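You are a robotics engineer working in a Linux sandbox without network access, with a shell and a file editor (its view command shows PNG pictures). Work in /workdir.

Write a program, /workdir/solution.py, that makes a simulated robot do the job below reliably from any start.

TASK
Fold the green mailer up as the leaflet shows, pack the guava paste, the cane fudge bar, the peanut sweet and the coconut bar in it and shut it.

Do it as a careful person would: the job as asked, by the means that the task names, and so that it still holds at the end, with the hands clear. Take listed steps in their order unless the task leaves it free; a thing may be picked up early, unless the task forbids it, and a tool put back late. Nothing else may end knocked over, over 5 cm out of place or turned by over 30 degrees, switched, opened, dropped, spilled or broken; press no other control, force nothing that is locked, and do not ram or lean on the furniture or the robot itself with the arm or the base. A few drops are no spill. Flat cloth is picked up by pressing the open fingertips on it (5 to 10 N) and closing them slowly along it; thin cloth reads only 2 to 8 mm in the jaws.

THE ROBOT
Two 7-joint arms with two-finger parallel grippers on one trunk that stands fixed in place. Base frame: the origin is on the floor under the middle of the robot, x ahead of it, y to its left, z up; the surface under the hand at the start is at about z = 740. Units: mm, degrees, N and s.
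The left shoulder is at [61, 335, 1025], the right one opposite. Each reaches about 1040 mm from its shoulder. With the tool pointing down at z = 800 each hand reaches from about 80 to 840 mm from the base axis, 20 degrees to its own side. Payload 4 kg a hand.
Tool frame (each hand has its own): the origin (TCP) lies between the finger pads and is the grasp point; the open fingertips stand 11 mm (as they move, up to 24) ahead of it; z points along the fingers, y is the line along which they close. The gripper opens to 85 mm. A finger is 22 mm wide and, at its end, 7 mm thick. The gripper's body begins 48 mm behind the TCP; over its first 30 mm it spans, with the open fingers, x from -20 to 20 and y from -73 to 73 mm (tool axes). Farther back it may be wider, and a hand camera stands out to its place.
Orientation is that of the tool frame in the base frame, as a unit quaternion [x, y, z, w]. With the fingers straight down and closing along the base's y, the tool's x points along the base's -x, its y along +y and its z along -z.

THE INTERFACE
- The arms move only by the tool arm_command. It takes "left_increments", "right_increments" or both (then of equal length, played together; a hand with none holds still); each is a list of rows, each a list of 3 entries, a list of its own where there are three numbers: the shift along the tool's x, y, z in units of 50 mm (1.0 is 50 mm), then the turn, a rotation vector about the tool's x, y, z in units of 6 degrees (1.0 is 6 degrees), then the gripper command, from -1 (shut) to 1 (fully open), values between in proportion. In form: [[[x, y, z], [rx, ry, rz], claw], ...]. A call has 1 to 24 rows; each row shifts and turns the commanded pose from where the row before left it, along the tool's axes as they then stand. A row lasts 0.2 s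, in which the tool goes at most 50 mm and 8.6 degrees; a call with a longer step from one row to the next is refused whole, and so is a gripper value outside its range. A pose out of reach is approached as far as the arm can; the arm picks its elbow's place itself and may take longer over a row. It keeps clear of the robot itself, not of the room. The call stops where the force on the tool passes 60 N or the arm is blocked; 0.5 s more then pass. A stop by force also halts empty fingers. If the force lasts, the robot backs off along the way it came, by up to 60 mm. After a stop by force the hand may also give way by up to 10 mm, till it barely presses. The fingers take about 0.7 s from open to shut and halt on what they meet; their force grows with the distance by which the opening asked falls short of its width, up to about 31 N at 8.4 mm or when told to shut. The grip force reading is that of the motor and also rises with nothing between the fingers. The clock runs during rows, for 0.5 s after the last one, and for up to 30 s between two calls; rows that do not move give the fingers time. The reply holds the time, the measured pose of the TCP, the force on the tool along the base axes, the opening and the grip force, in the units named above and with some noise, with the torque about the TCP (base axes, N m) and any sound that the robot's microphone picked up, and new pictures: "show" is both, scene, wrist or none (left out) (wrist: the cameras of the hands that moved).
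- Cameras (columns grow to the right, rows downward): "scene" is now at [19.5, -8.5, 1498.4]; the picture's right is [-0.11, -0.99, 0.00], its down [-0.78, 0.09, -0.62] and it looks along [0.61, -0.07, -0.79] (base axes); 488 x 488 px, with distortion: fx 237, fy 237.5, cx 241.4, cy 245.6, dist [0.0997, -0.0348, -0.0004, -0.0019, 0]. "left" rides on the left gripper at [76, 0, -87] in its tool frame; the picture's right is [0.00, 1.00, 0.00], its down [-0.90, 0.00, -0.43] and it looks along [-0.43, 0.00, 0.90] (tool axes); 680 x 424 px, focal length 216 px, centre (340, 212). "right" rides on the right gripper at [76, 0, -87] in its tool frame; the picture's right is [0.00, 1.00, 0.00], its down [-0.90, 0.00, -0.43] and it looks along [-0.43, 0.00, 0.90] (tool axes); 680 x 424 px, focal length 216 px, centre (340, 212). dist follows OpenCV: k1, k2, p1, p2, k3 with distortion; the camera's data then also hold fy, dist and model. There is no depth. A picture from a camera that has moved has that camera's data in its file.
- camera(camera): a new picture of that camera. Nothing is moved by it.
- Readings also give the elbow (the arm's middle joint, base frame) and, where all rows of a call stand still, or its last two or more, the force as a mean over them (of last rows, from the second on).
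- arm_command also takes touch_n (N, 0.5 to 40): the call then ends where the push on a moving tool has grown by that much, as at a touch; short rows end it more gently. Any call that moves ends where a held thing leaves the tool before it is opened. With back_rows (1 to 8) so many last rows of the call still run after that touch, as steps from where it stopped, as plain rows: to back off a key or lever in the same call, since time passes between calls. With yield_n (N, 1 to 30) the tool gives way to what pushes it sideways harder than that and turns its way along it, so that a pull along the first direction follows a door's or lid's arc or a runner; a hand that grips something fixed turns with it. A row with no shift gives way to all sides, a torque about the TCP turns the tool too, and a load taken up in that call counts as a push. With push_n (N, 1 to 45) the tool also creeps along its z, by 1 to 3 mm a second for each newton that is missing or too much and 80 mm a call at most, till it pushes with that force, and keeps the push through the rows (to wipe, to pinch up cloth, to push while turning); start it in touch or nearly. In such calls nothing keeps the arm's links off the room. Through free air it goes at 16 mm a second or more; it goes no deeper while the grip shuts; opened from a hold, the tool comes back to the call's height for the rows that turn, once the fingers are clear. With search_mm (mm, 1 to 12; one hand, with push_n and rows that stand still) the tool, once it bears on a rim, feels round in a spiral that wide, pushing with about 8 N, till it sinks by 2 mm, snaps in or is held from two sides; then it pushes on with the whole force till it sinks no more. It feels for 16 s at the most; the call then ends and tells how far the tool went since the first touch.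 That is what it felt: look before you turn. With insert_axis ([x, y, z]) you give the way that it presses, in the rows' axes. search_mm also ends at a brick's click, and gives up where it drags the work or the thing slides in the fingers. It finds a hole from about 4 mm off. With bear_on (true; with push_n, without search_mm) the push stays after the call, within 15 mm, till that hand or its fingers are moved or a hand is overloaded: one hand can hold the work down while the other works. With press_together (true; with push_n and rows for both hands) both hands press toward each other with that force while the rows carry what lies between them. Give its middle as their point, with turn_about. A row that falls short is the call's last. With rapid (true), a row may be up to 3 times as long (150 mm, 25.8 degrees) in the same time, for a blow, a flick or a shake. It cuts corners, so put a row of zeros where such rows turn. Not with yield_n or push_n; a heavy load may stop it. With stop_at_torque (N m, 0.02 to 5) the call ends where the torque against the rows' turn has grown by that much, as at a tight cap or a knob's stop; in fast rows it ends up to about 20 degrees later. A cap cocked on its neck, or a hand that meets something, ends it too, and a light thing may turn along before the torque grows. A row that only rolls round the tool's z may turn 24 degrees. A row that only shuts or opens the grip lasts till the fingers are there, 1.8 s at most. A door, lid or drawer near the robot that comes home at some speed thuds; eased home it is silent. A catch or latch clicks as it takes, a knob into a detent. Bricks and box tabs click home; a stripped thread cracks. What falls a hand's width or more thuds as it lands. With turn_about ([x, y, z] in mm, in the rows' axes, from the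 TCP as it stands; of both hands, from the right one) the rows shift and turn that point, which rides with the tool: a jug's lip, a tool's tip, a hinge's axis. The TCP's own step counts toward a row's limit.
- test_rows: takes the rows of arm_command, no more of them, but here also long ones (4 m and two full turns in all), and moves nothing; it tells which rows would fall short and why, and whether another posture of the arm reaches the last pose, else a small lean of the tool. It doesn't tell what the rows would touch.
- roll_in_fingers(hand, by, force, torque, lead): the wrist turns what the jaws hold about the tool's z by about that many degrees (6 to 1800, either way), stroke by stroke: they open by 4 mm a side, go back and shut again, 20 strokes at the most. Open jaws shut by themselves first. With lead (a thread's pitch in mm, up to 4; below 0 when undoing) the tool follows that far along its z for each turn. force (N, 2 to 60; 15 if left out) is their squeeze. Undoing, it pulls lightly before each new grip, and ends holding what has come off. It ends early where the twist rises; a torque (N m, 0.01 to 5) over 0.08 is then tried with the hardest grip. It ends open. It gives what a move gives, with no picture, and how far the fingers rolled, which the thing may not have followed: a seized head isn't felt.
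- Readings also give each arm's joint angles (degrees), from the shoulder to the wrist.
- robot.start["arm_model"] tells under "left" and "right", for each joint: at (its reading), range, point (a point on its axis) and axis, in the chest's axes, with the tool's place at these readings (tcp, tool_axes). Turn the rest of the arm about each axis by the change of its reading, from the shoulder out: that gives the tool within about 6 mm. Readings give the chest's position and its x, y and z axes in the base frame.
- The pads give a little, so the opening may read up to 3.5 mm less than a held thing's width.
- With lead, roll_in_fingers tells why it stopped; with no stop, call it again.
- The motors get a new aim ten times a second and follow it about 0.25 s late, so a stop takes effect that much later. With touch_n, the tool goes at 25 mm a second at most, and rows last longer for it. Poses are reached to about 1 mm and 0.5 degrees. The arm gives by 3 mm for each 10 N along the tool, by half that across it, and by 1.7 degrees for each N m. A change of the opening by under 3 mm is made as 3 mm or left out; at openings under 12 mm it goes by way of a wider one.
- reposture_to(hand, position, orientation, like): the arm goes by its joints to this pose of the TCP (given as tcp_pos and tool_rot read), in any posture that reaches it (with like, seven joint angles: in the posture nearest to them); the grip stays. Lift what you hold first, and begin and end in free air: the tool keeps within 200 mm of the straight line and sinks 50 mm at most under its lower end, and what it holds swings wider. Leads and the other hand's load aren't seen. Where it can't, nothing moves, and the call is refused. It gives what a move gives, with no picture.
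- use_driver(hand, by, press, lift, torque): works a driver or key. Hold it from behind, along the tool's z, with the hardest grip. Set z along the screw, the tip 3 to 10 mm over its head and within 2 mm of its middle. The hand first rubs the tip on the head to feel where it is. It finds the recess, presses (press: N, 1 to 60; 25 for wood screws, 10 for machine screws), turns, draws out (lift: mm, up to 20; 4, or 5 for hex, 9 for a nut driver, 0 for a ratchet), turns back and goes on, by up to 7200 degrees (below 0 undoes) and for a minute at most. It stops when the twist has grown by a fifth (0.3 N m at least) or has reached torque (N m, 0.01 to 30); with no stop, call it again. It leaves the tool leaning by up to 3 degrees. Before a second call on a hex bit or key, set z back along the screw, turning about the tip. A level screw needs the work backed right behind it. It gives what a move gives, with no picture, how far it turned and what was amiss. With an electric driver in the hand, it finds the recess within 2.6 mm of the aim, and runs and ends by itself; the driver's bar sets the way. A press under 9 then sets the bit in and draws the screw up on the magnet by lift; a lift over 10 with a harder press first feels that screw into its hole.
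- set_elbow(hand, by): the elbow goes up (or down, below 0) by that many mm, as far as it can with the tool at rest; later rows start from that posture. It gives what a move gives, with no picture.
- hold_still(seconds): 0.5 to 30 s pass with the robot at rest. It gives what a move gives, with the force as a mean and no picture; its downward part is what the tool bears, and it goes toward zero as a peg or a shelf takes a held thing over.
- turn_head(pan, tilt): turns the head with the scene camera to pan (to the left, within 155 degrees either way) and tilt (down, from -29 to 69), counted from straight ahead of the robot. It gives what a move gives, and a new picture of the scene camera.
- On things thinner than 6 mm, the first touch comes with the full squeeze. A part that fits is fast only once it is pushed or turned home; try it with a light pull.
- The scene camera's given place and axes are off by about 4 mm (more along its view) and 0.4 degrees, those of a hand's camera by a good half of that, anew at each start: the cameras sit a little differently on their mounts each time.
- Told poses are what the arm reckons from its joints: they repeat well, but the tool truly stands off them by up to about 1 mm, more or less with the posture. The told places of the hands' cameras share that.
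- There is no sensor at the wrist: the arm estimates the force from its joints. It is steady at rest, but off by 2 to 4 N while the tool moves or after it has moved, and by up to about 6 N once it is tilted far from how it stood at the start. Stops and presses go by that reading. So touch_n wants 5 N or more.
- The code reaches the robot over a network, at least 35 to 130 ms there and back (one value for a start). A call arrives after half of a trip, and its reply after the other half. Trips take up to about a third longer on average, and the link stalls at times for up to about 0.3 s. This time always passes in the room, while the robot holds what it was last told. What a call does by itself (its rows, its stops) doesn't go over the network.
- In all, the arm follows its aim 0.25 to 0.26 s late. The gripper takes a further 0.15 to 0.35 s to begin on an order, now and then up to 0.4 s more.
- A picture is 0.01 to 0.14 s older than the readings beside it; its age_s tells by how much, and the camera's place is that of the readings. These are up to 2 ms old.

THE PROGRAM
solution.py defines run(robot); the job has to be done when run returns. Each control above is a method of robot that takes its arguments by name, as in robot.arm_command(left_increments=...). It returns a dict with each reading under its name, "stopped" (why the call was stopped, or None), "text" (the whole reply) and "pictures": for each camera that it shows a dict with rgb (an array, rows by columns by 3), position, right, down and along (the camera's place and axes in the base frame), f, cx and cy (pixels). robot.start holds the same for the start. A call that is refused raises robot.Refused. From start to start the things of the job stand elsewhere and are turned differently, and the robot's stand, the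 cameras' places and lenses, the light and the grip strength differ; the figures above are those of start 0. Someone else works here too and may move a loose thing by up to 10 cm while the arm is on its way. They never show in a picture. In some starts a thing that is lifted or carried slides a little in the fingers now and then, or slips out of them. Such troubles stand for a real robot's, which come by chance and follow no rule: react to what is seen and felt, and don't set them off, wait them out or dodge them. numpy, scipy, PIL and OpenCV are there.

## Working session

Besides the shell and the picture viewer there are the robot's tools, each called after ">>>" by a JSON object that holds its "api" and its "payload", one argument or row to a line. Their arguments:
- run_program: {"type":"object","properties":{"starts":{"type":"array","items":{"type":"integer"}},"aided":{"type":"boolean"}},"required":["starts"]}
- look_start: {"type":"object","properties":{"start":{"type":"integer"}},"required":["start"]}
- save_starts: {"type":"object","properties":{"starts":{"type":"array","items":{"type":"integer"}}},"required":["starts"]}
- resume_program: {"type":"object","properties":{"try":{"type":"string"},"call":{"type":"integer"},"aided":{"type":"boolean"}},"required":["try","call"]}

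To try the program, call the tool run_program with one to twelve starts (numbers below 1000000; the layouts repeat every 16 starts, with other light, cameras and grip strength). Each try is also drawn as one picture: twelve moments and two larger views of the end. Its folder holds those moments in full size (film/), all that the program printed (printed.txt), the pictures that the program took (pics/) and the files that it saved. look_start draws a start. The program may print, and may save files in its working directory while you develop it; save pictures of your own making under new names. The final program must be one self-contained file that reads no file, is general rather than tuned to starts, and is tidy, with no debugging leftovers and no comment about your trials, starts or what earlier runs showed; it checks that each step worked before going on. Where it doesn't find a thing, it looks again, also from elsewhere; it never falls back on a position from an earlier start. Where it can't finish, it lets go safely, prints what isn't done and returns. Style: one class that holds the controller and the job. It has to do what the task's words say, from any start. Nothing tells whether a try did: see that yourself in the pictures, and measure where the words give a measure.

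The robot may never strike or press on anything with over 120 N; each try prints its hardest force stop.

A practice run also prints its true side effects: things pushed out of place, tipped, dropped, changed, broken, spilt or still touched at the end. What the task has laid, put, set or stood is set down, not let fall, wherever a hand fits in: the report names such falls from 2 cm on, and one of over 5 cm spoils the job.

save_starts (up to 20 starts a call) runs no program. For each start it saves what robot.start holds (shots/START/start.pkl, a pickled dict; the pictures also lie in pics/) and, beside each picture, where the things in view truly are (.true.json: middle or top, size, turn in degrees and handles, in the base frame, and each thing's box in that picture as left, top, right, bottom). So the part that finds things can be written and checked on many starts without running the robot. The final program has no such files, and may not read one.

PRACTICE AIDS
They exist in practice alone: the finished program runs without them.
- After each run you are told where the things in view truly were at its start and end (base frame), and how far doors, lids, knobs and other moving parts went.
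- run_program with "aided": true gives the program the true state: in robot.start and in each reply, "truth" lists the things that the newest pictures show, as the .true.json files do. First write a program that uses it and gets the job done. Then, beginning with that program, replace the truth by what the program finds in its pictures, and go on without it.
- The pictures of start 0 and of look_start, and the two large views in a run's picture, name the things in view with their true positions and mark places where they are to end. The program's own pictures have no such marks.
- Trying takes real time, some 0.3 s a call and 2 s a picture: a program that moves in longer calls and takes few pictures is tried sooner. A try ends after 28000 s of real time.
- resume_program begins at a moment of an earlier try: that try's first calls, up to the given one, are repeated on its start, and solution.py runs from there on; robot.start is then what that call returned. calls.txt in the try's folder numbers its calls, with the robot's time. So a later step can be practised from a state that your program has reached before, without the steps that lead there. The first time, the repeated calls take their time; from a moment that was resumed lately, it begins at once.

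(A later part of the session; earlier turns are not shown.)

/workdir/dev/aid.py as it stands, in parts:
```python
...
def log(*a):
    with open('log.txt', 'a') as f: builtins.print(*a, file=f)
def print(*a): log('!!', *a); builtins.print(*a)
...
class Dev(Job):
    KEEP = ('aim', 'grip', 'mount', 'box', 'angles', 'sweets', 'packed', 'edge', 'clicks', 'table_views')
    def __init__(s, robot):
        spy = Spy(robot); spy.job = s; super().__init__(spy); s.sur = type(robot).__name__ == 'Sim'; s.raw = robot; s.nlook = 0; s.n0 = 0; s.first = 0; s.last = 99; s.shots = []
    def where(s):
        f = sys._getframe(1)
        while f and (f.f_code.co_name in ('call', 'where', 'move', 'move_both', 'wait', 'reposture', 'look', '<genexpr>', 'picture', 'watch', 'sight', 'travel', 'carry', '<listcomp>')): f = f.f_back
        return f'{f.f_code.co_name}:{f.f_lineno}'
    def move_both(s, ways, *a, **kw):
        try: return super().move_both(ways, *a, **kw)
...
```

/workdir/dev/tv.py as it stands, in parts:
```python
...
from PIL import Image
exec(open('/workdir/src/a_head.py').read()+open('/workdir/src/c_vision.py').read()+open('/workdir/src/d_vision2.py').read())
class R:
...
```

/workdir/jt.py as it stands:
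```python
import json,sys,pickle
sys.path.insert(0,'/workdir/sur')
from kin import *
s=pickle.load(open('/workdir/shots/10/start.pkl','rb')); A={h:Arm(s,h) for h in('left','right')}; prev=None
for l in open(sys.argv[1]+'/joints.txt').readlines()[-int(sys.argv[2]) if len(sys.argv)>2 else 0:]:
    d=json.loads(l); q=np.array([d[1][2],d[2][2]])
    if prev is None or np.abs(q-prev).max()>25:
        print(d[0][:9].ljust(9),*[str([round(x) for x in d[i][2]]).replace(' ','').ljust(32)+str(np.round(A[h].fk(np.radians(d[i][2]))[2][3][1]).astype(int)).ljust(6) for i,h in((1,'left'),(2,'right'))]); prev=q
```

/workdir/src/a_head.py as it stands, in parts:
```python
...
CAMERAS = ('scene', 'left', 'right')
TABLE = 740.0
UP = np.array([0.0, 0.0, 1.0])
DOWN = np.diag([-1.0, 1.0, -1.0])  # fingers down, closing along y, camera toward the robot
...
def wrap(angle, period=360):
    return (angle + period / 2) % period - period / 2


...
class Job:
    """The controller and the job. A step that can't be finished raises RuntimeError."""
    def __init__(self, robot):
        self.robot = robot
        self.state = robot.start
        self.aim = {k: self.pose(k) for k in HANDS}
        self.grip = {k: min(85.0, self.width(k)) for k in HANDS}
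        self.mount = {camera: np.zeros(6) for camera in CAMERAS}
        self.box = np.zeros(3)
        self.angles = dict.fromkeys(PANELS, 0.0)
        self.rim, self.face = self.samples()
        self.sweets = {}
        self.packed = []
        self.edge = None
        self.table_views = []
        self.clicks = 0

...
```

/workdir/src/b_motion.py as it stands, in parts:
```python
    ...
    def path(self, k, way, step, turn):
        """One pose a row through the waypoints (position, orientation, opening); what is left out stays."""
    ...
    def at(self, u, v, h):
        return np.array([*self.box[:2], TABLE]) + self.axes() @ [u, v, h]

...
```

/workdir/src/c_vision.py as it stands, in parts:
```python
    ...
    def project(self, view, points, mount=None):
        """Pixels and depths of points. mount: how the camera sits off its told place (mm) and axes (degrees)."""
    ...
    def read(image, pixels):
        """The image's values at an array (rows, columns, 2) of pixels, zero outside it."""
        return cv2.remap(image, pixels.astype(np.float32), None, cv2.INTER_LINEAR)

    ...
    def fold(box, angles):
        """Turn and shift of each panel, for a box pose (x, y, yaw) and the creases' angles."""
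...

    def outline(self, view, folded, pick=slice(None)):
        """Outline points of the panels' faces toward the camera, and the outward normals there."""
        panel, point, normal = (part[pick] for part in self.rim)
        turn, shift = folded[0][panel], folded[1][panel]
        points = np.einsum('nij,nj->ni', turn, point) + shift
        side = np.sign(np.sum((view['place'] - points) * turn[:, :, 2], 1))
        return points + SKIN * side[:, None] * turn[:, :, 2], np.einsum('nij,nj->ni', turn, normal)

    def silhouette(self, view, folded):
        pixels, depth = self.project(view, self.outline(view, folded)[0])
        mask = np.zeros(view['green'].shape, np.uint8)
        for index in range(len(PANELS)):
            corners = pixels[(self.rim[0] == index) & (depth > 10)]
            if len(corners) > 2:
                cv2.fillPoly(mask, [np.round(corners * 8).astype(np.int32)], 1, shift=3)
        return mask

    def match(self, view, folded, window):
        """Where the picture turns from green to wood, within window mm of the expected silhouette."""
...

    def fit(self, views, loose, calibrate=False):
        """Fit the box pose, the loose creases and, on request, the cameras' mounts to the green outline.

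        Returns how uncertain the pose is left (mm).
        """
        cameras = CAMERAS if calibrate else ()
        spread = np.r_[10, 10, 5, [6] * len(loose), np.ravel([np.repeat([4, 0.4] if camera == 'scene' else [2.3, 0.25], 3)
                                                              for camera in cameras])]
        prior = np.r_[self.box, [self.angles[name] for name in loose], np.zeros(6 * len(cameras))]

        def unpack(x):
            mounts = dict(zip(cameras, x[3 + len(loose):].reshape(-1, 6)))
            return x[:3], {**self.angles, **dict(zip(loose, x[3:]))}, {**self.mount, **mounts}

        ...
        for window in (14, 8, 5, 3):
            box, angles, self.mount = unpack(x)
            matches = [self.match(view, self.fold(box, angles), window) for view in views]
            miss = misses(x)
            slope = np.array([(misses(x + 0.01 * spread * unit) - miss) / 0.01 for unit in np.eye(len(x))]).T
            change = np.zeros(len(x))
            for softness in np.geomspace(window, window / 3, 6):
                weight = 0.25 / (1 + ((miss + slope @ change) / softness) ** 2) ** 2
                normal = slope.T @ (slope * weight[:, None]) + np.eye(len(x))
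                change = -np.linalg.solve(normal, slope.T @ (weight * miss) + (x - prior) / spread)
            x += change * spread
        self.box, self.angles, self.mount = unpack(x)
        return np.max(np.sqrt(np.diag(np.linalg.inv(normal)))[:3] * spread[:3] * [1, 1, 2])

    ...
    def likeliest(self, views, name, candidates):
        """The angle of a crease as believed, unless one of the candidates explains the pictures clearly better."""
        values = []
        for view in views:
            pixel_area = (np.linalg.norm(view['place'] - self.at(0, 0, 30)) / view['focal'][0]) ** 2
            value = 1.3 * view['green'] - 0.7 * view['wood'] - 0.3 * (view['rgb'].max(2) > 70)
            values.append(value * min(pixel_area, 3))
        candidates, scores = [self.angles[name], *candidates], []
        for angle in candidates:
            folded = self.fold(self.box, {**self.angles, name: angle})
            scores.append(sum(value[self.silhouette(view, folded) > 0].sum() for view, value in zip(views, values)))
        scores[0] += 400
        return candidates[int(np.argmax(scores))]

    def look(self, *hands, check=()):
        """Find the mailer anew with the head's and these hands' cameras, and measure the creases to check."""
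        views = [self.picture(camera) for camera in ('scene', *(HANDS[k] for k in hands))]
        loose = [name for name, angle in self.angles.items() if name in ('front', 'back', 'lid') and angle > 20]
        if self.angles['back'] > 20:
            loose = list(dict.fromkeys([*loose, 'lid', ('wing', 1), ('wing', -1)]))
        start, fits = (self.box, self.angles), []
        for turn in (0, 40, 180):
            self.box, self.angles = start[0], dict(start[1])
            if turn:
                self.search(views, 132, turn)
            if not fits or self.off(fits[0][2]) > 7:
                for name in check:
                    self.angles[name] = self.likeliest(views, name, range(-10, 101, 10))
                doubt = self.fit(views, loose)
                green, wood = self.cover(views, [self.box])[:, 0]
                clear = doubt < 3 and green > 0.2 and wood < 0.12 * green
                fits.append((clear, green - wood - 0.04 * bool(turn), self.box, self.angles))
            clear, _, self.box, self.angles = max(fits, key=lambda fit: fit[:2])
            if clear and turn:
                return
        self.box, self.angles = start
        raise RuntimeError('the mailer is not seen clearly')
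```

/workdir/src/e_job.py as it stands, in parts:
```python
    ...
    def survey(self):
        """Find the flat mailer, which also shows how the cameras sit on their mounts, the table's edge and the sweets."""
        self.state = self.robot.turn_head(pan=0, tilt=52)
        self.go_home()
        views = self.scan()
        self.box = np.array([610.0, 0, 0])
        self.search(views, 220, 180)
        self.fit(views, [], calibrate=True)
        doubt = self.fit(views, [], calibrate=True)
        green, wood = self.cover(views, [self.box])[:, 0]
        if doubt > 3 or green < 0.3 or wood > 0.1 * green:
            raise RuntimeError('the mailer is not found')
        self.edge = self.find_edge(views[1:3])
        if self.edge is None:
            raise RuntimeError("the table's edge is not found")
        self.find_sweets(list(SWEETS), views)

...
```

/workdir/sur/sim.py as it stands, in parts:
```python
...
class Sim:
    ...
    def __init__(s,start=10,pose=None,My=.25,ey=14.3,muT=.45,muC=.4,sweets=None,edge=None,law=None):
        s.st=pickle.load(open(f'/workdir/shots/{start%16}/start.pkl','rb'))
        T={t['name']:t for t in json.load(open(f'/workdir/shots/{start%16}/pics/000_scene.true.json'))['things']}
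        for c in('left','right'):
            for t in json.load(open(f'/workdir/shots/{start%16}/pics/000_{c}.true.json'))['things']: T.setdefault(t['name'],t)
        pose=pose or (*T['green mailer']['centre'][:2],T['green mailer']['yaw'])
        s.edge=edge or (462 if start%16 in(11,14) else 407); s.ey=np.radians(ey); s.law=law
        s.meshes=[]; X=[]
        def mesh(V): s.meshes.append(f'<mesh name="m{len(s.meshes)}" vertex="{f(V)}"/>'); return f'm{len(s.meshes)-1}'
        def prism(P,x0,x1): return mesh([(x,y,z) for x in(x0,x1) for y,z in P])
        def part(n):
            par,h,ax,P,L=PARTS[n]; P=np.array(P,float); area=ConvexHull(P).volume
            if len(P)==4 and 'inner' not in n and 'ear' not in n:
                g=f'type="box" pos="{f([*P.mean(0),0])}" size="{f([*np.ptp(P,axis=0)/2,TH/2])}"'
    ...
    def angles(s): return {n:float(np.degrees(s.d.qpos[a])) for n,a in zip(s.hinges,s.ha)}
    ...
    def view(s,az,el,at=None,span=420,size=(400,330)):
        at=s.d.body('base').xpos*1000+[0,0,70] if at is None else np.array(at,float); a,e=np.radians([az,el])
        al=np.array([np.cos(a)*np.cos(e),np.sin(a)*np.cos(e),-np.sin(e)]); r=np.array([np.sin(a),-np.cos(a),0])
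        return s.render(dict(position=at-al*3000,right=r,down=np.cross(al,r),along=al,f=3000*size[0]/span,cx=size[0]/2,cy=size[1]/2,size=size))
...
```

```bash
cd /workdir && tail -22 runs/024_start11/log.txt | cut -c1-200; python3 jt.py runs/024_start11 8; cat > dev/lk.py <<'E'
import sys,pickle,numpy as np,cv2,glob,os
sys.path.insert(0,'/workdir')
G={}; exec(''.join(open(f).read() for f in sorted(glob.glob('/workdir/src/[a-e]_*.py'))),G); globals().update(G)
class R:
    start=pickle.load(open('/workdir/shots/10/start.pkl','rb'))
def load(run,n):
    d=pickle.load(open(f'/workdir/runs/{run}/look{n:02}.pkl','rb')); j=Job(R); j.mount=d['mount']; j.box,j.angles=d['after'][0],dict(d['after'][1])
    return j,[j.view(*x) for x in d['shots']],d
def draw(j,v,z=2):
    im=cv2.resize(v['rgb'].astype(np.uint8),None,fx=z,fy=z,interpolation=cv2.INTER_CUBIC)
    px,dp=j.project(v,j.outline(v,j.fold(j.box,j.angles))[0])
    for p in px[dp>10]: cv2.circle(im,tuple(np.round((p+.5)*z).astype(int).tolist()),1,(255,0,255),-1)
    return im
if __name__=='__main__':
    j,V,d=load(sys.argv[1],int(sys.argv[2])); ims=[]
    for v in V:
        im=draw(j,v,2 if v['camera']!='scene' else 4)
        if v['camera']=='scene':
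            c=((j.project(v,j.at(0,0,50))[0])*4).astype(int); im=im[max(0,c[1]-424):,max(0,c[0]-300):][:848,:600]
        ims.append(im)
    cv2.imwrite('/workdir/tmp/a.png',cv2.resize(np.hstack(ims),None,fx=.7,fy=.7,interpolation=cv2.INTER_AREA)[...,::-1])
E
python3 dev/lk.py 024_start10 12
```

```text
[take:666] 48.9
[scan:543] 54.1
[scan:543] 60.4
[scan:545] 65.8
  sight#4 cocon 0.97  788,-383,18 err 1.2,2.5,0 z749
[take:658] 68.8
[take:660] 75.8
  sight#4 guava 0.35  839,151,243 err 5.5,11.2,1 z750
[take:669] 77.5
  sight#5 guava 0.66  832,140,242 err -0.5,0.5,0 z750
[take:669] 79.0
[take:671] 81.7 L w=65.3/4N
[take:672] 83.1 L w=65.3/4N
[shift_sweet:707] 86.0 L w=65.3/3N
[shift_sweet:708] 87.4 L w=65.3/4N
[release:679] 89.2
[release:680] 91.0
[take:658] 91.7
    >> left hand out of reach, approached as far as the arm can: row 5 (row 5: joint 4 at its end (1 is at the shoulder); short by 2.0 mm and 4.0 degrees)
[take:660] 94.1
!! Trouble in bringing the mailer to the table's edge: a pose is out of reach
   TRUE green[570.0, -106.0, 741.0]-111.0 guava[732.0, 260.0, 750.0]-119.0 cane [632.0, 192.0, 750.0]-99.0 peanu[635.0, -471.0, 749.0]-76.0 cocon[787.0, -385.0, 749.0]18.0 Linn=0 Ltop=0 Rinn=0 Rtop=0 
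take:671  [4,69,-21,48,18,42,9]           309    [-30,44,-75,75,42,91,141]       -483  
shift_swe [-13,54,-25,81,19,27,14]        410    [-30,44,-75,75,42,91,141]       -484  
take:660  [7,77,-16,2,19,108,22]          285    [-30,44,-75,75,42,91,141]       -483  
```

View /workdir/tmp/a.png

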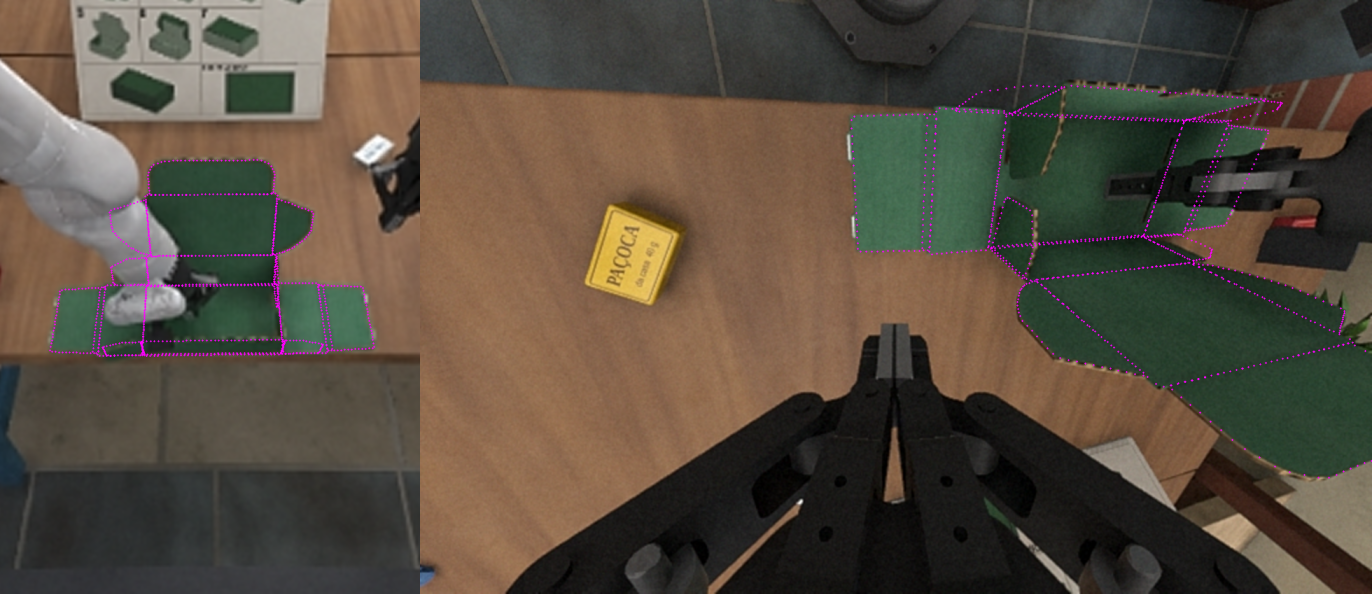

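```bash
cd /workdir && cat > tmp/t8.py <<'E'
import sys; sys.path.insert(0,'/workdir/dev')
from lk import *
for run,n in (('024_start10',12),('024_start0',24),('024_start6',26),('024_start9',14),('024_start7',14)):
    j,V,d=load(run,n)
    for v in V:
        rgb=cv2.GaussianBlur(v['rgb'],(0,0),.8); L=np.log(rgb+6); f=np.stack([L[...,1]-L[...,0],L[...,1]-L[...,2]],-1)
        m=cv2.erode(j.silhouette(v,j.fold(j.box,j.angles)),np.ones((5,5)))>0; m&=v['green']>0
        px=j.project(v,np.array([[x,y,740.] for x in range(300,345,3) for y in range(-200,-60,3)]))[0].astype(int); px=px[(px>0).all(1)&(px[:,1]<424)]
        fl=f[px[:,1],px[:,0]]; T=np.log(v['table']+6)
        print(run[4:],v['camera'][:2],'card',np.percentile(f[m],[2,50,98],axis=0).T.round(2).tolist(),'floor',np.percentile(fl,[50,98],axis=0).T.round(2).tolist(),round(float(v['green'][px[:,1],px[:,0]].mean()),2),'table',round(float(T[1]-T[0]),2),round(float(T[1]-T[2]),2))
E
python3 tmp/t8.py
```

```text
start10 sc card [[0.17, 0.42, 0.48], [0.13, 0.27, 0.3]] floor [[-0.08, -0.07], [0.15, 0.17]] 0.0 table -0.28 0.23
start10 ri card [[0.24, 0.4, 0.51], [0.23, 0.28, 0.38]] floor [[0.03, 0.03], [0.05, 0.05]] 0.0 table -0.29 0.27
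start0 sc card [[0.16, 0.4, 0.48], [0.17, 0.29, 0.37]] floor [[-0.13, -0.11], [0.25, 0.28]] 0.0 table -0.23 0.23Traceback (most recent call last):
  File "/workdir/tmp/t8.py", line 10, in <module>
    print(run[4:],v['camera'][:2],'card',np.percentile(f[m],[2,50,98],axis=0).T.round(2).tolist(),'floor',np.percentile(fl,[50,98],axis=0).T.round(2).tolist(),round(float(v['green'][px[:,1],px[:,0]].mean()),2),'table',round(float(T[1]-T[0]),2),round(float(T[1]-T[2]),2))
                                                                                                          ~~~~~~~~~~~~~^^^^^^^^^^^^^^^^^^^
    return _quantile_unchecked(
        a, q, axis, out, overwrite_input, method, keepdims, weights)
    return _ureduce(a,
                    func=_quantile_ureduce_func,
    ...<5 lines>...
                    overwrite_input=overwrite_input,
                    method=method)
    r = func(a, **kwargs)
    result = _quantile(arr,
                       quantiles=q,
    ...<2 lines>...
                       out=out,
                       weights=wgt)
    slices_having_nans = np.isnan(arr[-1, ...])
                                  ~~~^^^^^^^^^
IndexError: index -1 is out of bounds for axis 0 with size 0
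```

```bash
cd /workdir && cat > tmp/t8.py <<'E'
import sys; sys.path.insert(0,'/workdir/dev')
from lk import *
for run,n in (('024_start10',12),('024_start0',24),('024_start6',26)):
    j,V,d=load(run,n); j.box,j.angles=d['before'][0],dict(d['before'][1]); print(run,j.box.round(1),d['after'][0].round(1),{k:round(v) for k,v in j.angles.items() if v})
    for name in d['check']:
      for v in V:
        pa=(np.linalg.norm(v['place']-j.at(0,0,30))/v['focal'][0])**2
        val=(1.3*v['green']-.7*v['wood']-.3*(v['rgb'].max(2)>70))*min(pa,3)
        sc=[val[j.silhouette(v,j.fold(j.box,{**j.angles,name:a}))>0].sum() for a in (90,-10,0,10,30,60)]
        print(name,v['camera'],np.round(np.array(sc[1:])-sc[0]))
E
python3 tmp/t8.py
```

```text
024_start10 [463.5  -0.8 -89.3] [463.8  -1.  -89.4] {'front': 87, 'back': 81, 'lid': 2, ('front ear', 1): 90, ('back ear', 1): 90, ('wing', 1): 9, ('wing', -1): 0}
('back ear', 1) scene [-309. -291. -258. -177.  -84.]
('back ear', 1) right [-1971. -1481.  -861.   -56.     8.]
('front ear', 1) scene [-30.   0.   0.   0.   0.]
('front ear', 1) right [504. 479.  39. 133.  59.]
024_start0 [464.2  -0.5 -88.6] [464.6  -0.6 -88.6] {'front': 82, 'back': 80, 'lid': 2, ('front ear', 1): 90, ('back ear', 1): 90, ('wing', 1): 8, ('wing', -1): 1}
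('back ear', 1) scene [-328. -317. -287. -197.  -83.]
('back ear', 1) right [-2052. -1539.  -924.   -59.    32.]
('front ear', 1) scene [-15.   0.   0.   0.   0.]
('front ear', 1) right [163. 279. 166.  66.  88.]
024_start6 [ 4.637e+02 -4.000e-01 -8.890e+01] [464.2  -0.5 -88.9] {'front': 88, 'back': 79, 'lid': 3, ('front ear', 1): 90, ('back ear', 1): 90, ('wing', 1): 9, ('wing', -1): 1}
('back ear', 1) scene [-339. -315. -288. -204.  -96.]
('back ear', 1) right [-2068. -1604. -1043.  -146.   -28.]
('front ear', 1) scene [-27.   0.   0.   0.   0.]
('front ear', 1) right [ 361.  314. -106.   82.   47.]
```

```bash
cd /workdir && cat > tmp/t9.py <<'E'
import sys; sys.path.insert(0,'/workdir/dev')
from lk import *
rows=[]
for run,n in (('024_start10',12),('024_start0',24),('024_start6',26),('024_start7',14)):
    j,V,d=load(run,n); v=V[1]
    L=np.log(cv2.GaussianBlur(v['rgb'],(0,0),.8)+6); gr,gb=L[...,1]-L[...,0],L[...,1]-L[...,2]
    new=(gr>.13)&(gb>.11)
    m=np.dstack([v['wood']*255,v['green']*130+new*125,v['green']*0]).astype(np.uint8)
    rows.append(np.hstack([v['rgb'].astype(np.uint8),m])[:230])
    print(np.percentile(gb[(v['green']>0)&~new],[50,90]),np.percentile(gr[(v['green']>0)&~new],[50,90]),np.percentile(gb[new],[2,50]),np.percentile(gr[new],[2,50]))
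cv2.imwrite('tmp/a.png',np.vstack(rows)[...,::-1])
E
python3 tmp/t9.py
```

```text
[0.13747859 0.33699536] [0.12780654 0.15909994] [0.2237674  0.28497124] [0.19470339 0.39341307]
[0.09591746 0.23490963] [0.14813828 0.22155328] [0.18780193 0.27647877] [0.1957611  0.42063284]
[0.22129631 0.41657324] [0.12520373 0.12980931] [0.2706426  0.35660982] [0.17770846 0.39313698]
[0.14017642 0.32329273] [0.12642062 0.19559021] [0.23305044 0.28750062] [0.19442126 0.41309547]
```

View /workdir/tmp/a.png

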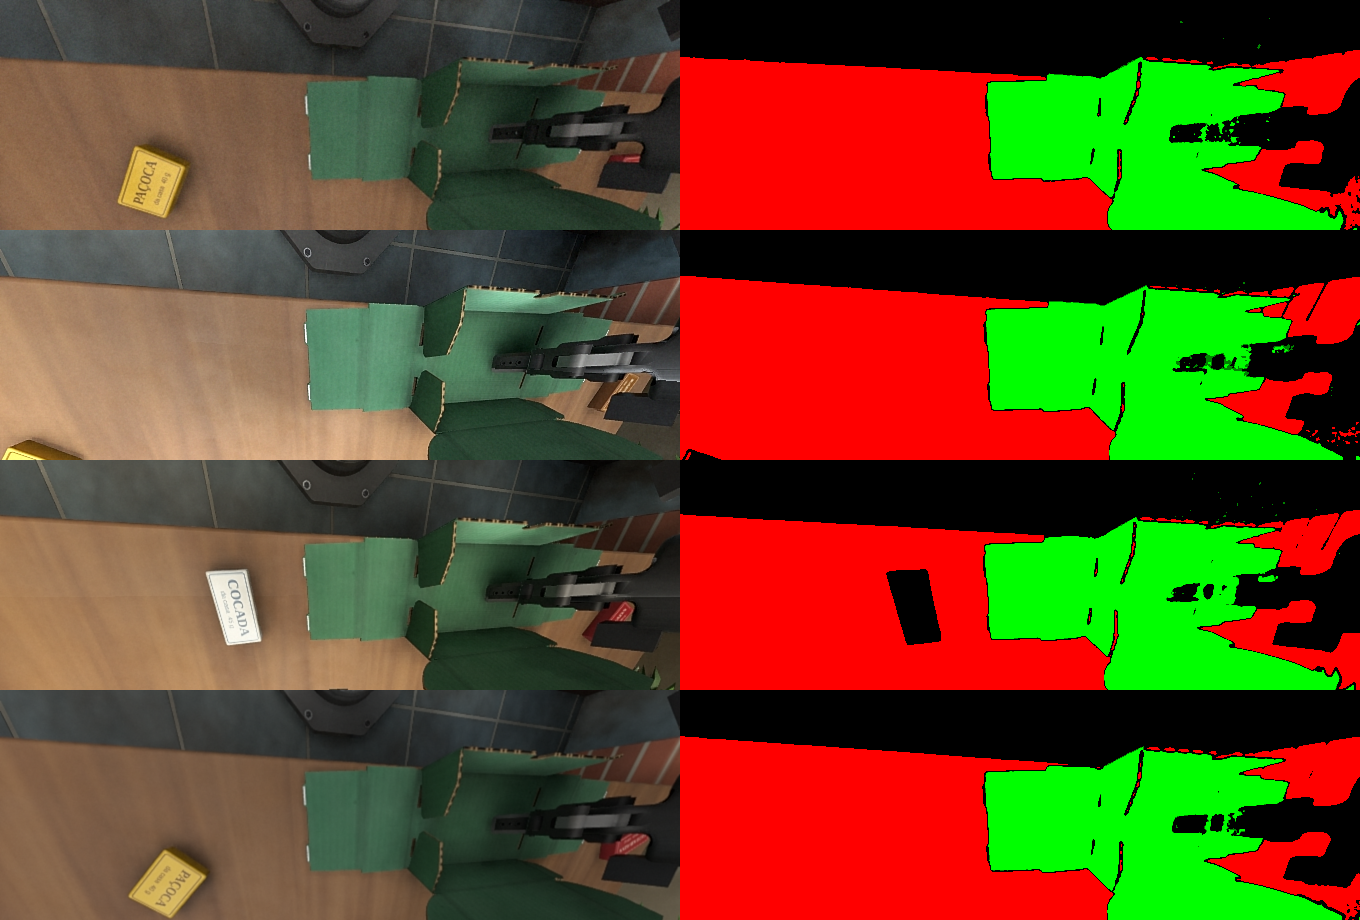

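```bash
cd /workdir && cat > tmp/t10.py <<'E'
import sys; sys.path.insert(0,'/workdir/dev')
from lk import *
from scipy.optimize import least_squares
RES={}
for run in ('024_start10','024_start0','024_start6','024_start9','024_start7'):
    S=[]
    for f in sorted(glob.glob(f'runs/{run}/look*.pkl')):
        j,V,d=load(run,int(f[-6:-4]))
        if d['tag']=='sight' or j.angles['back']>20: continue
        if d['tag']=='survey': V=V[:6]
        S.append((j.box.copy(),[(v,j.match(v,j.fold(j.box,j.angles),4)) for v in V],d['truth']['green mailer']))
    S=S[:3]+S[3:][-6:]
    def miss(x,full=False):
        out=[];info=[]
        for i,(b,M,t) in enumerate(S):
            fo=j.fold(b+x[22+3*i:25+3*i],j.angles)
            for v,(pick,seen,ac,sc) in M:
                P,N=j.outline(v,fo,pick); c=CAMERAS.index(v['camera']); P=P+N*x[18]; P[:,2]+=x[20]
                r=(np.sum((j.project(v,P,x[6*c:6*c+6])[0]-seen)*ac,1)+x[19])*sc
                out.append(r/np.hypot(.6,.4*sc)*.5); info.append((pick,r,sc))
        if full: return info
        return np.r_[np.concatenate(out),x[:18]/np.ravel([np.repeat(a,3) for a in([4,.4],[2.3,.25],[2.3,.25])]),x[18:22]/[2,2,1,1]]
    r=least_squares(miss,np.zeros(22+3*len(S)),loss='soft_l1',max_nfev=12); x=r.x
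    print(run,'dil',x[18:21].round(2),*[x[6*c:6*c+6].round(1).tolist() for c in range(3)])
    print('   err',np.mean([b[:2]+x[22+3*i:24+3*i]-t['centre'][:2] for i,(b,M,t) in enumerate(S)],0).round(1),'was',np.mean([b[:2]-t['centre'][:2] for i,(b,M,t) in enumerate(S)],0).round(1))
    for pick,rr,sc in miss(x,True):
        for p,q,s_ in zip(pick,rr,sc):
            if s_<1.8: RES.setdefault(p,[]).append(q)
im=np.full((820,900,3),255,np.uint8)
for p,q in RES.items():
    if len(q)<5: continue
    u,v,_=j.rim[1][p]; n=j.rim[2][p]; a=np.array([450+2*u,580-2*v]); m=np.median(q)
    cv2.line(im,tuple(a.astype(int).tolist()),tuple((a-20*m*n[:2]*[1,-1]).astype(int).tolist()),(0,0,255),1); cv2.circle(im,tuple(a.astype(int).tolist()),2,(0,0,0),-1)
cv2.imwrite('tmp/a.png',im)
E
time python3 tmp/t10.py
```

```text
024_start10 dil [-25.14  10.72 -71.56] [-2.0, -18.6, -53.6, -1.5, -0.2, -2.0] [-45.7, -66.3, -19.3, -11.9, 5.5, 5.6] [57.6, -27.0, 0.6, -5.0, -8.0, -6.3]
   err [ 19.6 -11.8] was [ 0.4 -1.9]
024_start0 dil [-34.86  18.8  -37.92] [9.6, -4.7, -27.3, 1.8, 0.2, 9.3] [-51.4, -33.0, -29.4, -8.1, 6.0, 5.8] [-2.9, -33.6, -4.0, -9.1, 3.7, -0.3]
   err [12.2  4.9] was [ 1.1 -0.9]
024_start6 dil [-44.96  20.66 -65.17] [17.6, -28.5, -52.3, -0.4, 0.2, 9.4] [-111.8, -56.2, -19.6, -5.4, 14.5, 3.1] [34.3, -47.5, -5.1, -3.8, -3.7, 3.8]
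   err [12.1  1.9] was [-0.2 -1.2]
024_start9 dil [-33.77  11.29 -51.35] [-0.3, -1.4, -12.3, -1.1, -0.1, 0.4] [-12.7, -19.3, -11.7, -2.7, -1.9, 5.9] [4.0, -20.6, -41.2, -3.1, 0.9, -7.4]
   err [7.2 1.5] was [0.1 0.9]
024_start7 dil [-31.64  13.3  -57.9 ] [-1.4, -2.5, -30.5, -0.1, 0.2, 4.7] [-59.9, -54.6, -16.7, -14.4, 6.2, 11.2] [14.3, -32.7, -30.2, -3.1, 0.7, -1.7]
   err [17.7 -0.1] was [ 0.6 -0. ]
real	0m21.348s
user	0m26.240s
sys	0m0.631s
```

View /workdir/tmp/a.png

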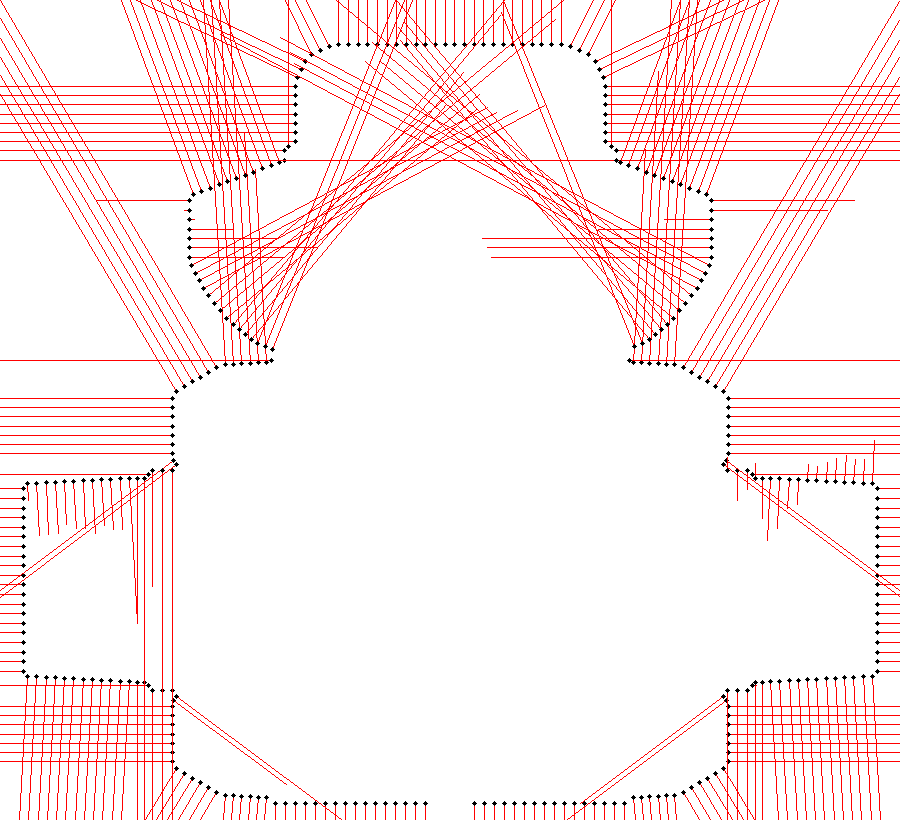

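```bash
cd /workdir && sed -i 's/^    S=S\[:3\]+S\[3:\]\[-6:\]/    S=S[:3]+S[3:][-6:]; j.angles=dict.fromkeys(PANELS,0.)/' tmp/t10.py && python3 tmp/t10.py
```

```text
024_start10 dil [ 0.59 -0.11 -1.83] [0.4, 3.9, 9.8, 0.1, -0.3, -0.0] [-1.9, -0.4, 1.7, -0.3, 0.2, -0.1] [0.9, 0.8, 0.5, 0.1, -0.1, -0.1]
   err [ 0.2 -1.1] was [ 0.4 -1.9]
024_start0 dil [ 0.52 -0.06 -1.01] [2.1, 0.9, 5.9, 0.1, -0.0, -0.3] [-0.1, -0.6, 0.5, 0.1, 0.0, -0.0] [-0.4, -2.2, 5.7, -0.2, 0.1, -0.1]
   err [ 0.8 -0.5] was [ 1.1 -0.9]
024_start6 dil [ 0.38 -0.05 -0.63] [0.8, 1.3, 8.4, 0.4, -0.1, -0.3] [-1.3, -3.1, 4.9, -0.1, 0.1, 0.3] [1.4, 1.8, -4.0, -0.1, 0.1, 0.3]
   err [-0.5 -0.9] was [-0.2 -1.2]
024_start9 dil [ 0.6  -0.15 -1.12] [-0.1, 3.8, 6.5, -0.3, 0.1, 0.4] [-0.0, -0.5, -0.6, -0.1, 0.0, 0.0] [-0.4, -2.2, 0.2, 0.1, -0.1, 0.1]
   err [-0.2  0.2] was [0.1 0.9]
024_start7 dil [0.11 0.04 0.37] [5.3, 4.8, 3.2, 0.1, -0.5, 0.1] [-2.5, 0.7, 7.1, -0.1, 0.1, -0.1] [0.6, -1.4, 2.8, -0.1, -0.0, -0.0]
   err [ 0.3 -0.1] was [ 0.6 -0. ]
```

View /workdir/tmp/a.png

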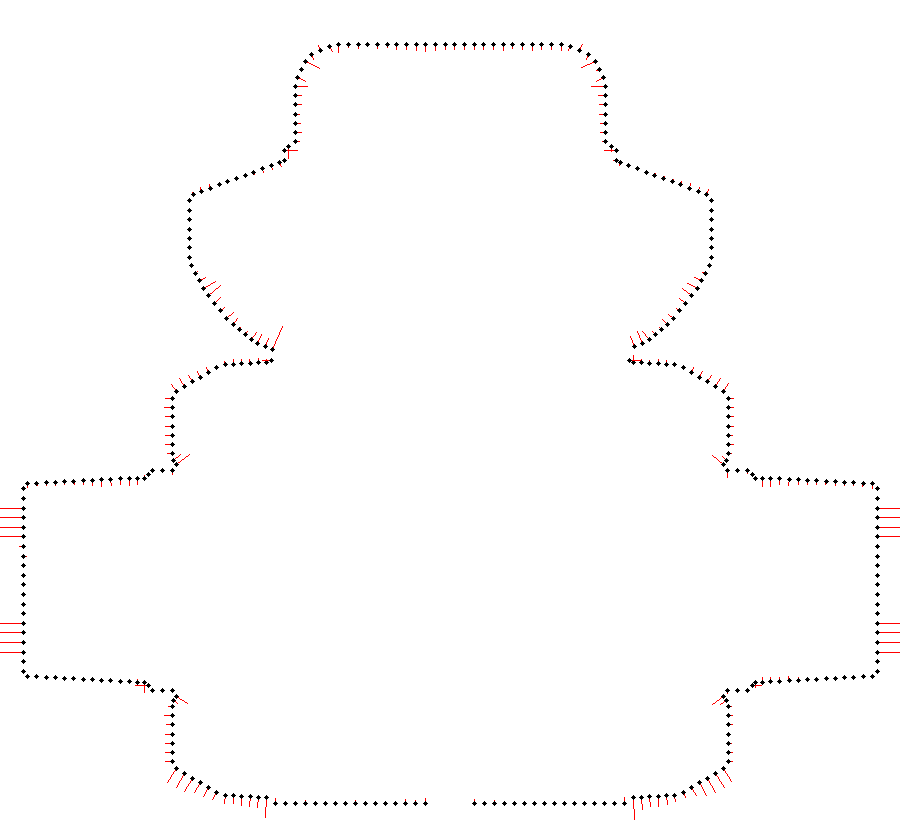

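```bash
cd /workdir && python3 - <<'E'
p='src/c_vision.py'; s=open(p).read()
a=s.index("    def outline(self"); b=s.index("    def silhouette")
s=s[:a]+'''    def outline(self, folded, pick=slice(None)):
        """Points of the panels' outlines, and the outward normals there."""
        panel, point, normal = (part[pick] for part in self.rim)
        turn, shift = folded[0][panel], folded[1][panel]
        return np.einsum('nij,nj->ni', turn, point + 0.5 * normal) + shift, np.einsum('nij,nj->ni', turn, normal)

'''+s[b:]
s=s.replace("self.outline(view, folded","self.outline(folded")
a=s.index("    def fit(self"); b=s.index("        def unpack(x):")
s=s[:a]+'''    def fit(self, views, loose=(), calibrate=False):
        """Fit the box pose and the loose creases to the green outline. Returns how uncertain the pose is left (mm).

        To calibrate is to fit the cameras' mounts as well, adding to what earlier pictures told of them.
        """
        cameras = CAMERAS if calibrate else ()
        spread = np.r_[10, 10, 5, [6] * len(loose), np.ravel([np.repeat(MOUNT_SPREAD[camera], 3) for camera in cameras])]
        prior = np.r_[self.box, [self.angles[name] for name in loose], np.ravel([self.mount[camera] for camera in cameras])]
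        known = block_diag(np.eye(3 + len(loose)), *[self.mount_certainty] * calibrate)

'''+s[b:]
s=s.replace("normal = slope.T @ (slope * weight[:, None]) + np.eye(len(x))","normal = slope.T @ (slope * weight[:, None]) + known")
s=s.replace("slope.T @ (weight * miss) + (x - prior) / spread)","slope.T @ (weight * miss) + known @ ((x - prior) / spread))")
s=s.replace("""        return np.max(np.sqrt(np.diag(np.linalg.inv(normal)))[:3] * spread[:3] * [1, 1, 2])""","""        variance = np.linalg.inv(normal)
        if calibrate:
            self.mount_certainty = np.linalg.inv(variance[-18:, -18:])
        return np.max(np.sqrt(np.diag(variance))[:3] * spread[:3] * [1, 1, 2])""")
s=s.replace("value = 1.3 * view['green'] - 0.7 * view['wood'] - 0.3 * (view['rgb'].max(2) > 70)","value = 1.4 * view['green'] - 0.6 * view['wood'] - 0.4")
s=s.replace("""                for name in check:
                    self.angles[name] = self.likeliest(views, name, range(-10, 101, 10))
                doubt = self.fit(views, loose)
""","""                doubt = self.fit(views, loose)
                for name in check:
                    self.angles[name] = self.likeliest(views, name, range(-10, 101, 10))
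                if check:
                    doubt = self.fit(views, loose)
""")
s=s.replace("""            if clear and turn:
                return
""","""            if clear and turn:
                if not any(self.angles.values()):
                    self.fit(views, calibrate=True)
                return
""")
open(p,'w').write(s)
p='src/a_head.py'; s=open(p).read()
s=s.replace("from scipy.optimize","from scipy.linalg import block_diag\nfrom scipy.optimize")
s=s.replace("TABLE = 740.0\n","MOUNT_SPREAD = {'scene': (4, 0.4), 'left': (2.3, 0.25), 'right': (2.3, 0.25)}  # mm and degrees\nTABLE = 740.0\n")
s=s.replace("        self.box = np.zeros(3)\n","        self.mount_certainty = np.eye(18)\n        self.box = np.zeros(3)\n")
open(p,'w').write(s)
p='src/e_job.py'; s=open(p).read()
s=s.replace("""        self.fit(views, [], calibrate=True)
        doubt = self.fit(views, [], calibrate=True)
""","""        self.fit(views)
        doubt = self.fit(views, calibrate=True)
""")
open(p,'w').write(s)
E
sed -i "s/'mount', 'box'/'mount', 'mount_certainty', 'box'/" dev/aid.py; sed -i 's/j.outline(v,j.fold/j.outline(j.fold/' dev/lk.py
cat > tmp/t11.py <<'E'
import sys; sys.path.insert(0,'/workdir/dev')
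from lk import *
for run in sys.argv[1:]:
    J=None; E=[]
    for f in sorted(glob.glob(f'runs/{run}/look*.pkl')):
        j,V,d=load(run,int(f[-6:-4]))
        if d['tag']=='sight': continue
        t=d['truth']['green mailer']
        if d['tag']=='survey':
            J=Job(R); J.box=j.box+[2,-2,1]; J.fit(V[:6]); J.fit(V[:6],calibrate=True)
        elif J:
            J.box,J.angles=d['before'][0].copy(),dict(d['before'][1]); it=iter(V); J.picture=lambda c:next(it)
            try: J.look(*[1]*(len(V)-1),check=d['check'])
            except RuntimeError: print('unclear',f)
            for n in d['check']:
                if n!='back' and abs(J.angles[n]-j.angles[n])>8: print(f,n,J.angles[n],j.angles[n])
        E.append([J.angles['back']>20,*(J.box[:2]-t['centre'][:2]),wrap(J.box[2]-t['yaw']),*(j.box[:2]-t['centre'][:2])])
    E=np.array(E)
    for fl in (0,1):
        if (E[:,0]==fl).any(): print(run,'folded' if fl else 'flat  ',E[E[:,0]==fl,1:].mean(0).round(1),E[E[:,0]==fl,1:].std(0).round(1))
    print('   ',*[m.round(1).tolist() for m in J.mount.values()])
E
export OMP_NUM_THREADS=1; python3 tmp/t11.py 024_start10 024_start0 024_start7 & python3 tmp/t11.py 024_start6 024_start9; wait
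```

```text
024_start6 flat   [-0.5 -0.9 -0.2 -0.4 -1.2] [0.4 0.4 0.2 0.5 0.5]
024_start6 folded [-0.4 -0.7 -0.1  0.4 -0.4] [0.3 0.3 0.4 0.5 0.4]
    [1.5, -0.4, 5.7, 0.3, -0.1, -0.2] [-1.0, -2.7, 5.0, -0.1, 0.1, 0.3] [0.7, 1.7, -3.6, -0.1, 0.1, 0.3]
024_start9 flat   [-0.   0.  -0.6  0.1  0.9] [0.3 0.2 0.1 0.5 0.2]
024_start9 folded [-0.7  0.3 -0.3 -0.2  0.9] [0.2 0.3 0.2 0.2 0.4]
    [-0.2, 3.3, 3.2, -0.4, 0.1, 0.4] [0.2, -0.3, -0.6, -0.1, 0.0, -0.0] [-0.7, -1.9, 0.2, 0.2, -0.0, 0.2]
runs/024_start10/look12.pkl ('front ear', 1) 90 0
024_start10 flat   [ 0.3 -0.8  0.1  0.4 -1.9] [0.3 0.4 0.2 0.2 0.5]
024_start10 folded [-0.3 -1.  -0.1  0.1 -2. ] [0.3 0.2 0.5 0.3 0.1]
    [-0.6, 2.2, 6.3, -0.0, -0.3, 0.0] [-2.1, 0.4, 1.1, -0.3, 0.2, -0.1] [0.8, 1.1, -0.4, 0.1, -0.0, -0.1]
024_start0 flat   [ 0.8 -0.3  0.2  1.  -0.7] [0.4 0.4 0.3 0.6 0.6]
024_start0 folded [ 0.7 -0.5  0.2  1.3 -0.7] [0.4 0.3 0.3 0.4 0.7]
    [2.2, -0.2, 4.4, 0.1, -0.0, -0.3] [0.0, -0.5, 0.7, 0.2, 0.0, -0.0] [-0.4, -2.2, 5.9, -0.2, 0.1, -0.1]
024_start7 flat   [ 0.6  0.1  0.2  0.6 -0. ] [0.2 0.1 0.2 0.2 0.2]
024_start7 folded [ 0.6  0.   0.1  1.1 -0.2] [0.3 0.4 0.3 0.3 0.4]
    [2.9, 3.6, 3.0, 0.0, -0.3, 0.1] [-1.3, 0.2, 8.5, -0.1, 0.0, -0.1] [0.4, -1.7, 3.7, -0.0, -0.1, -0.0]
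```

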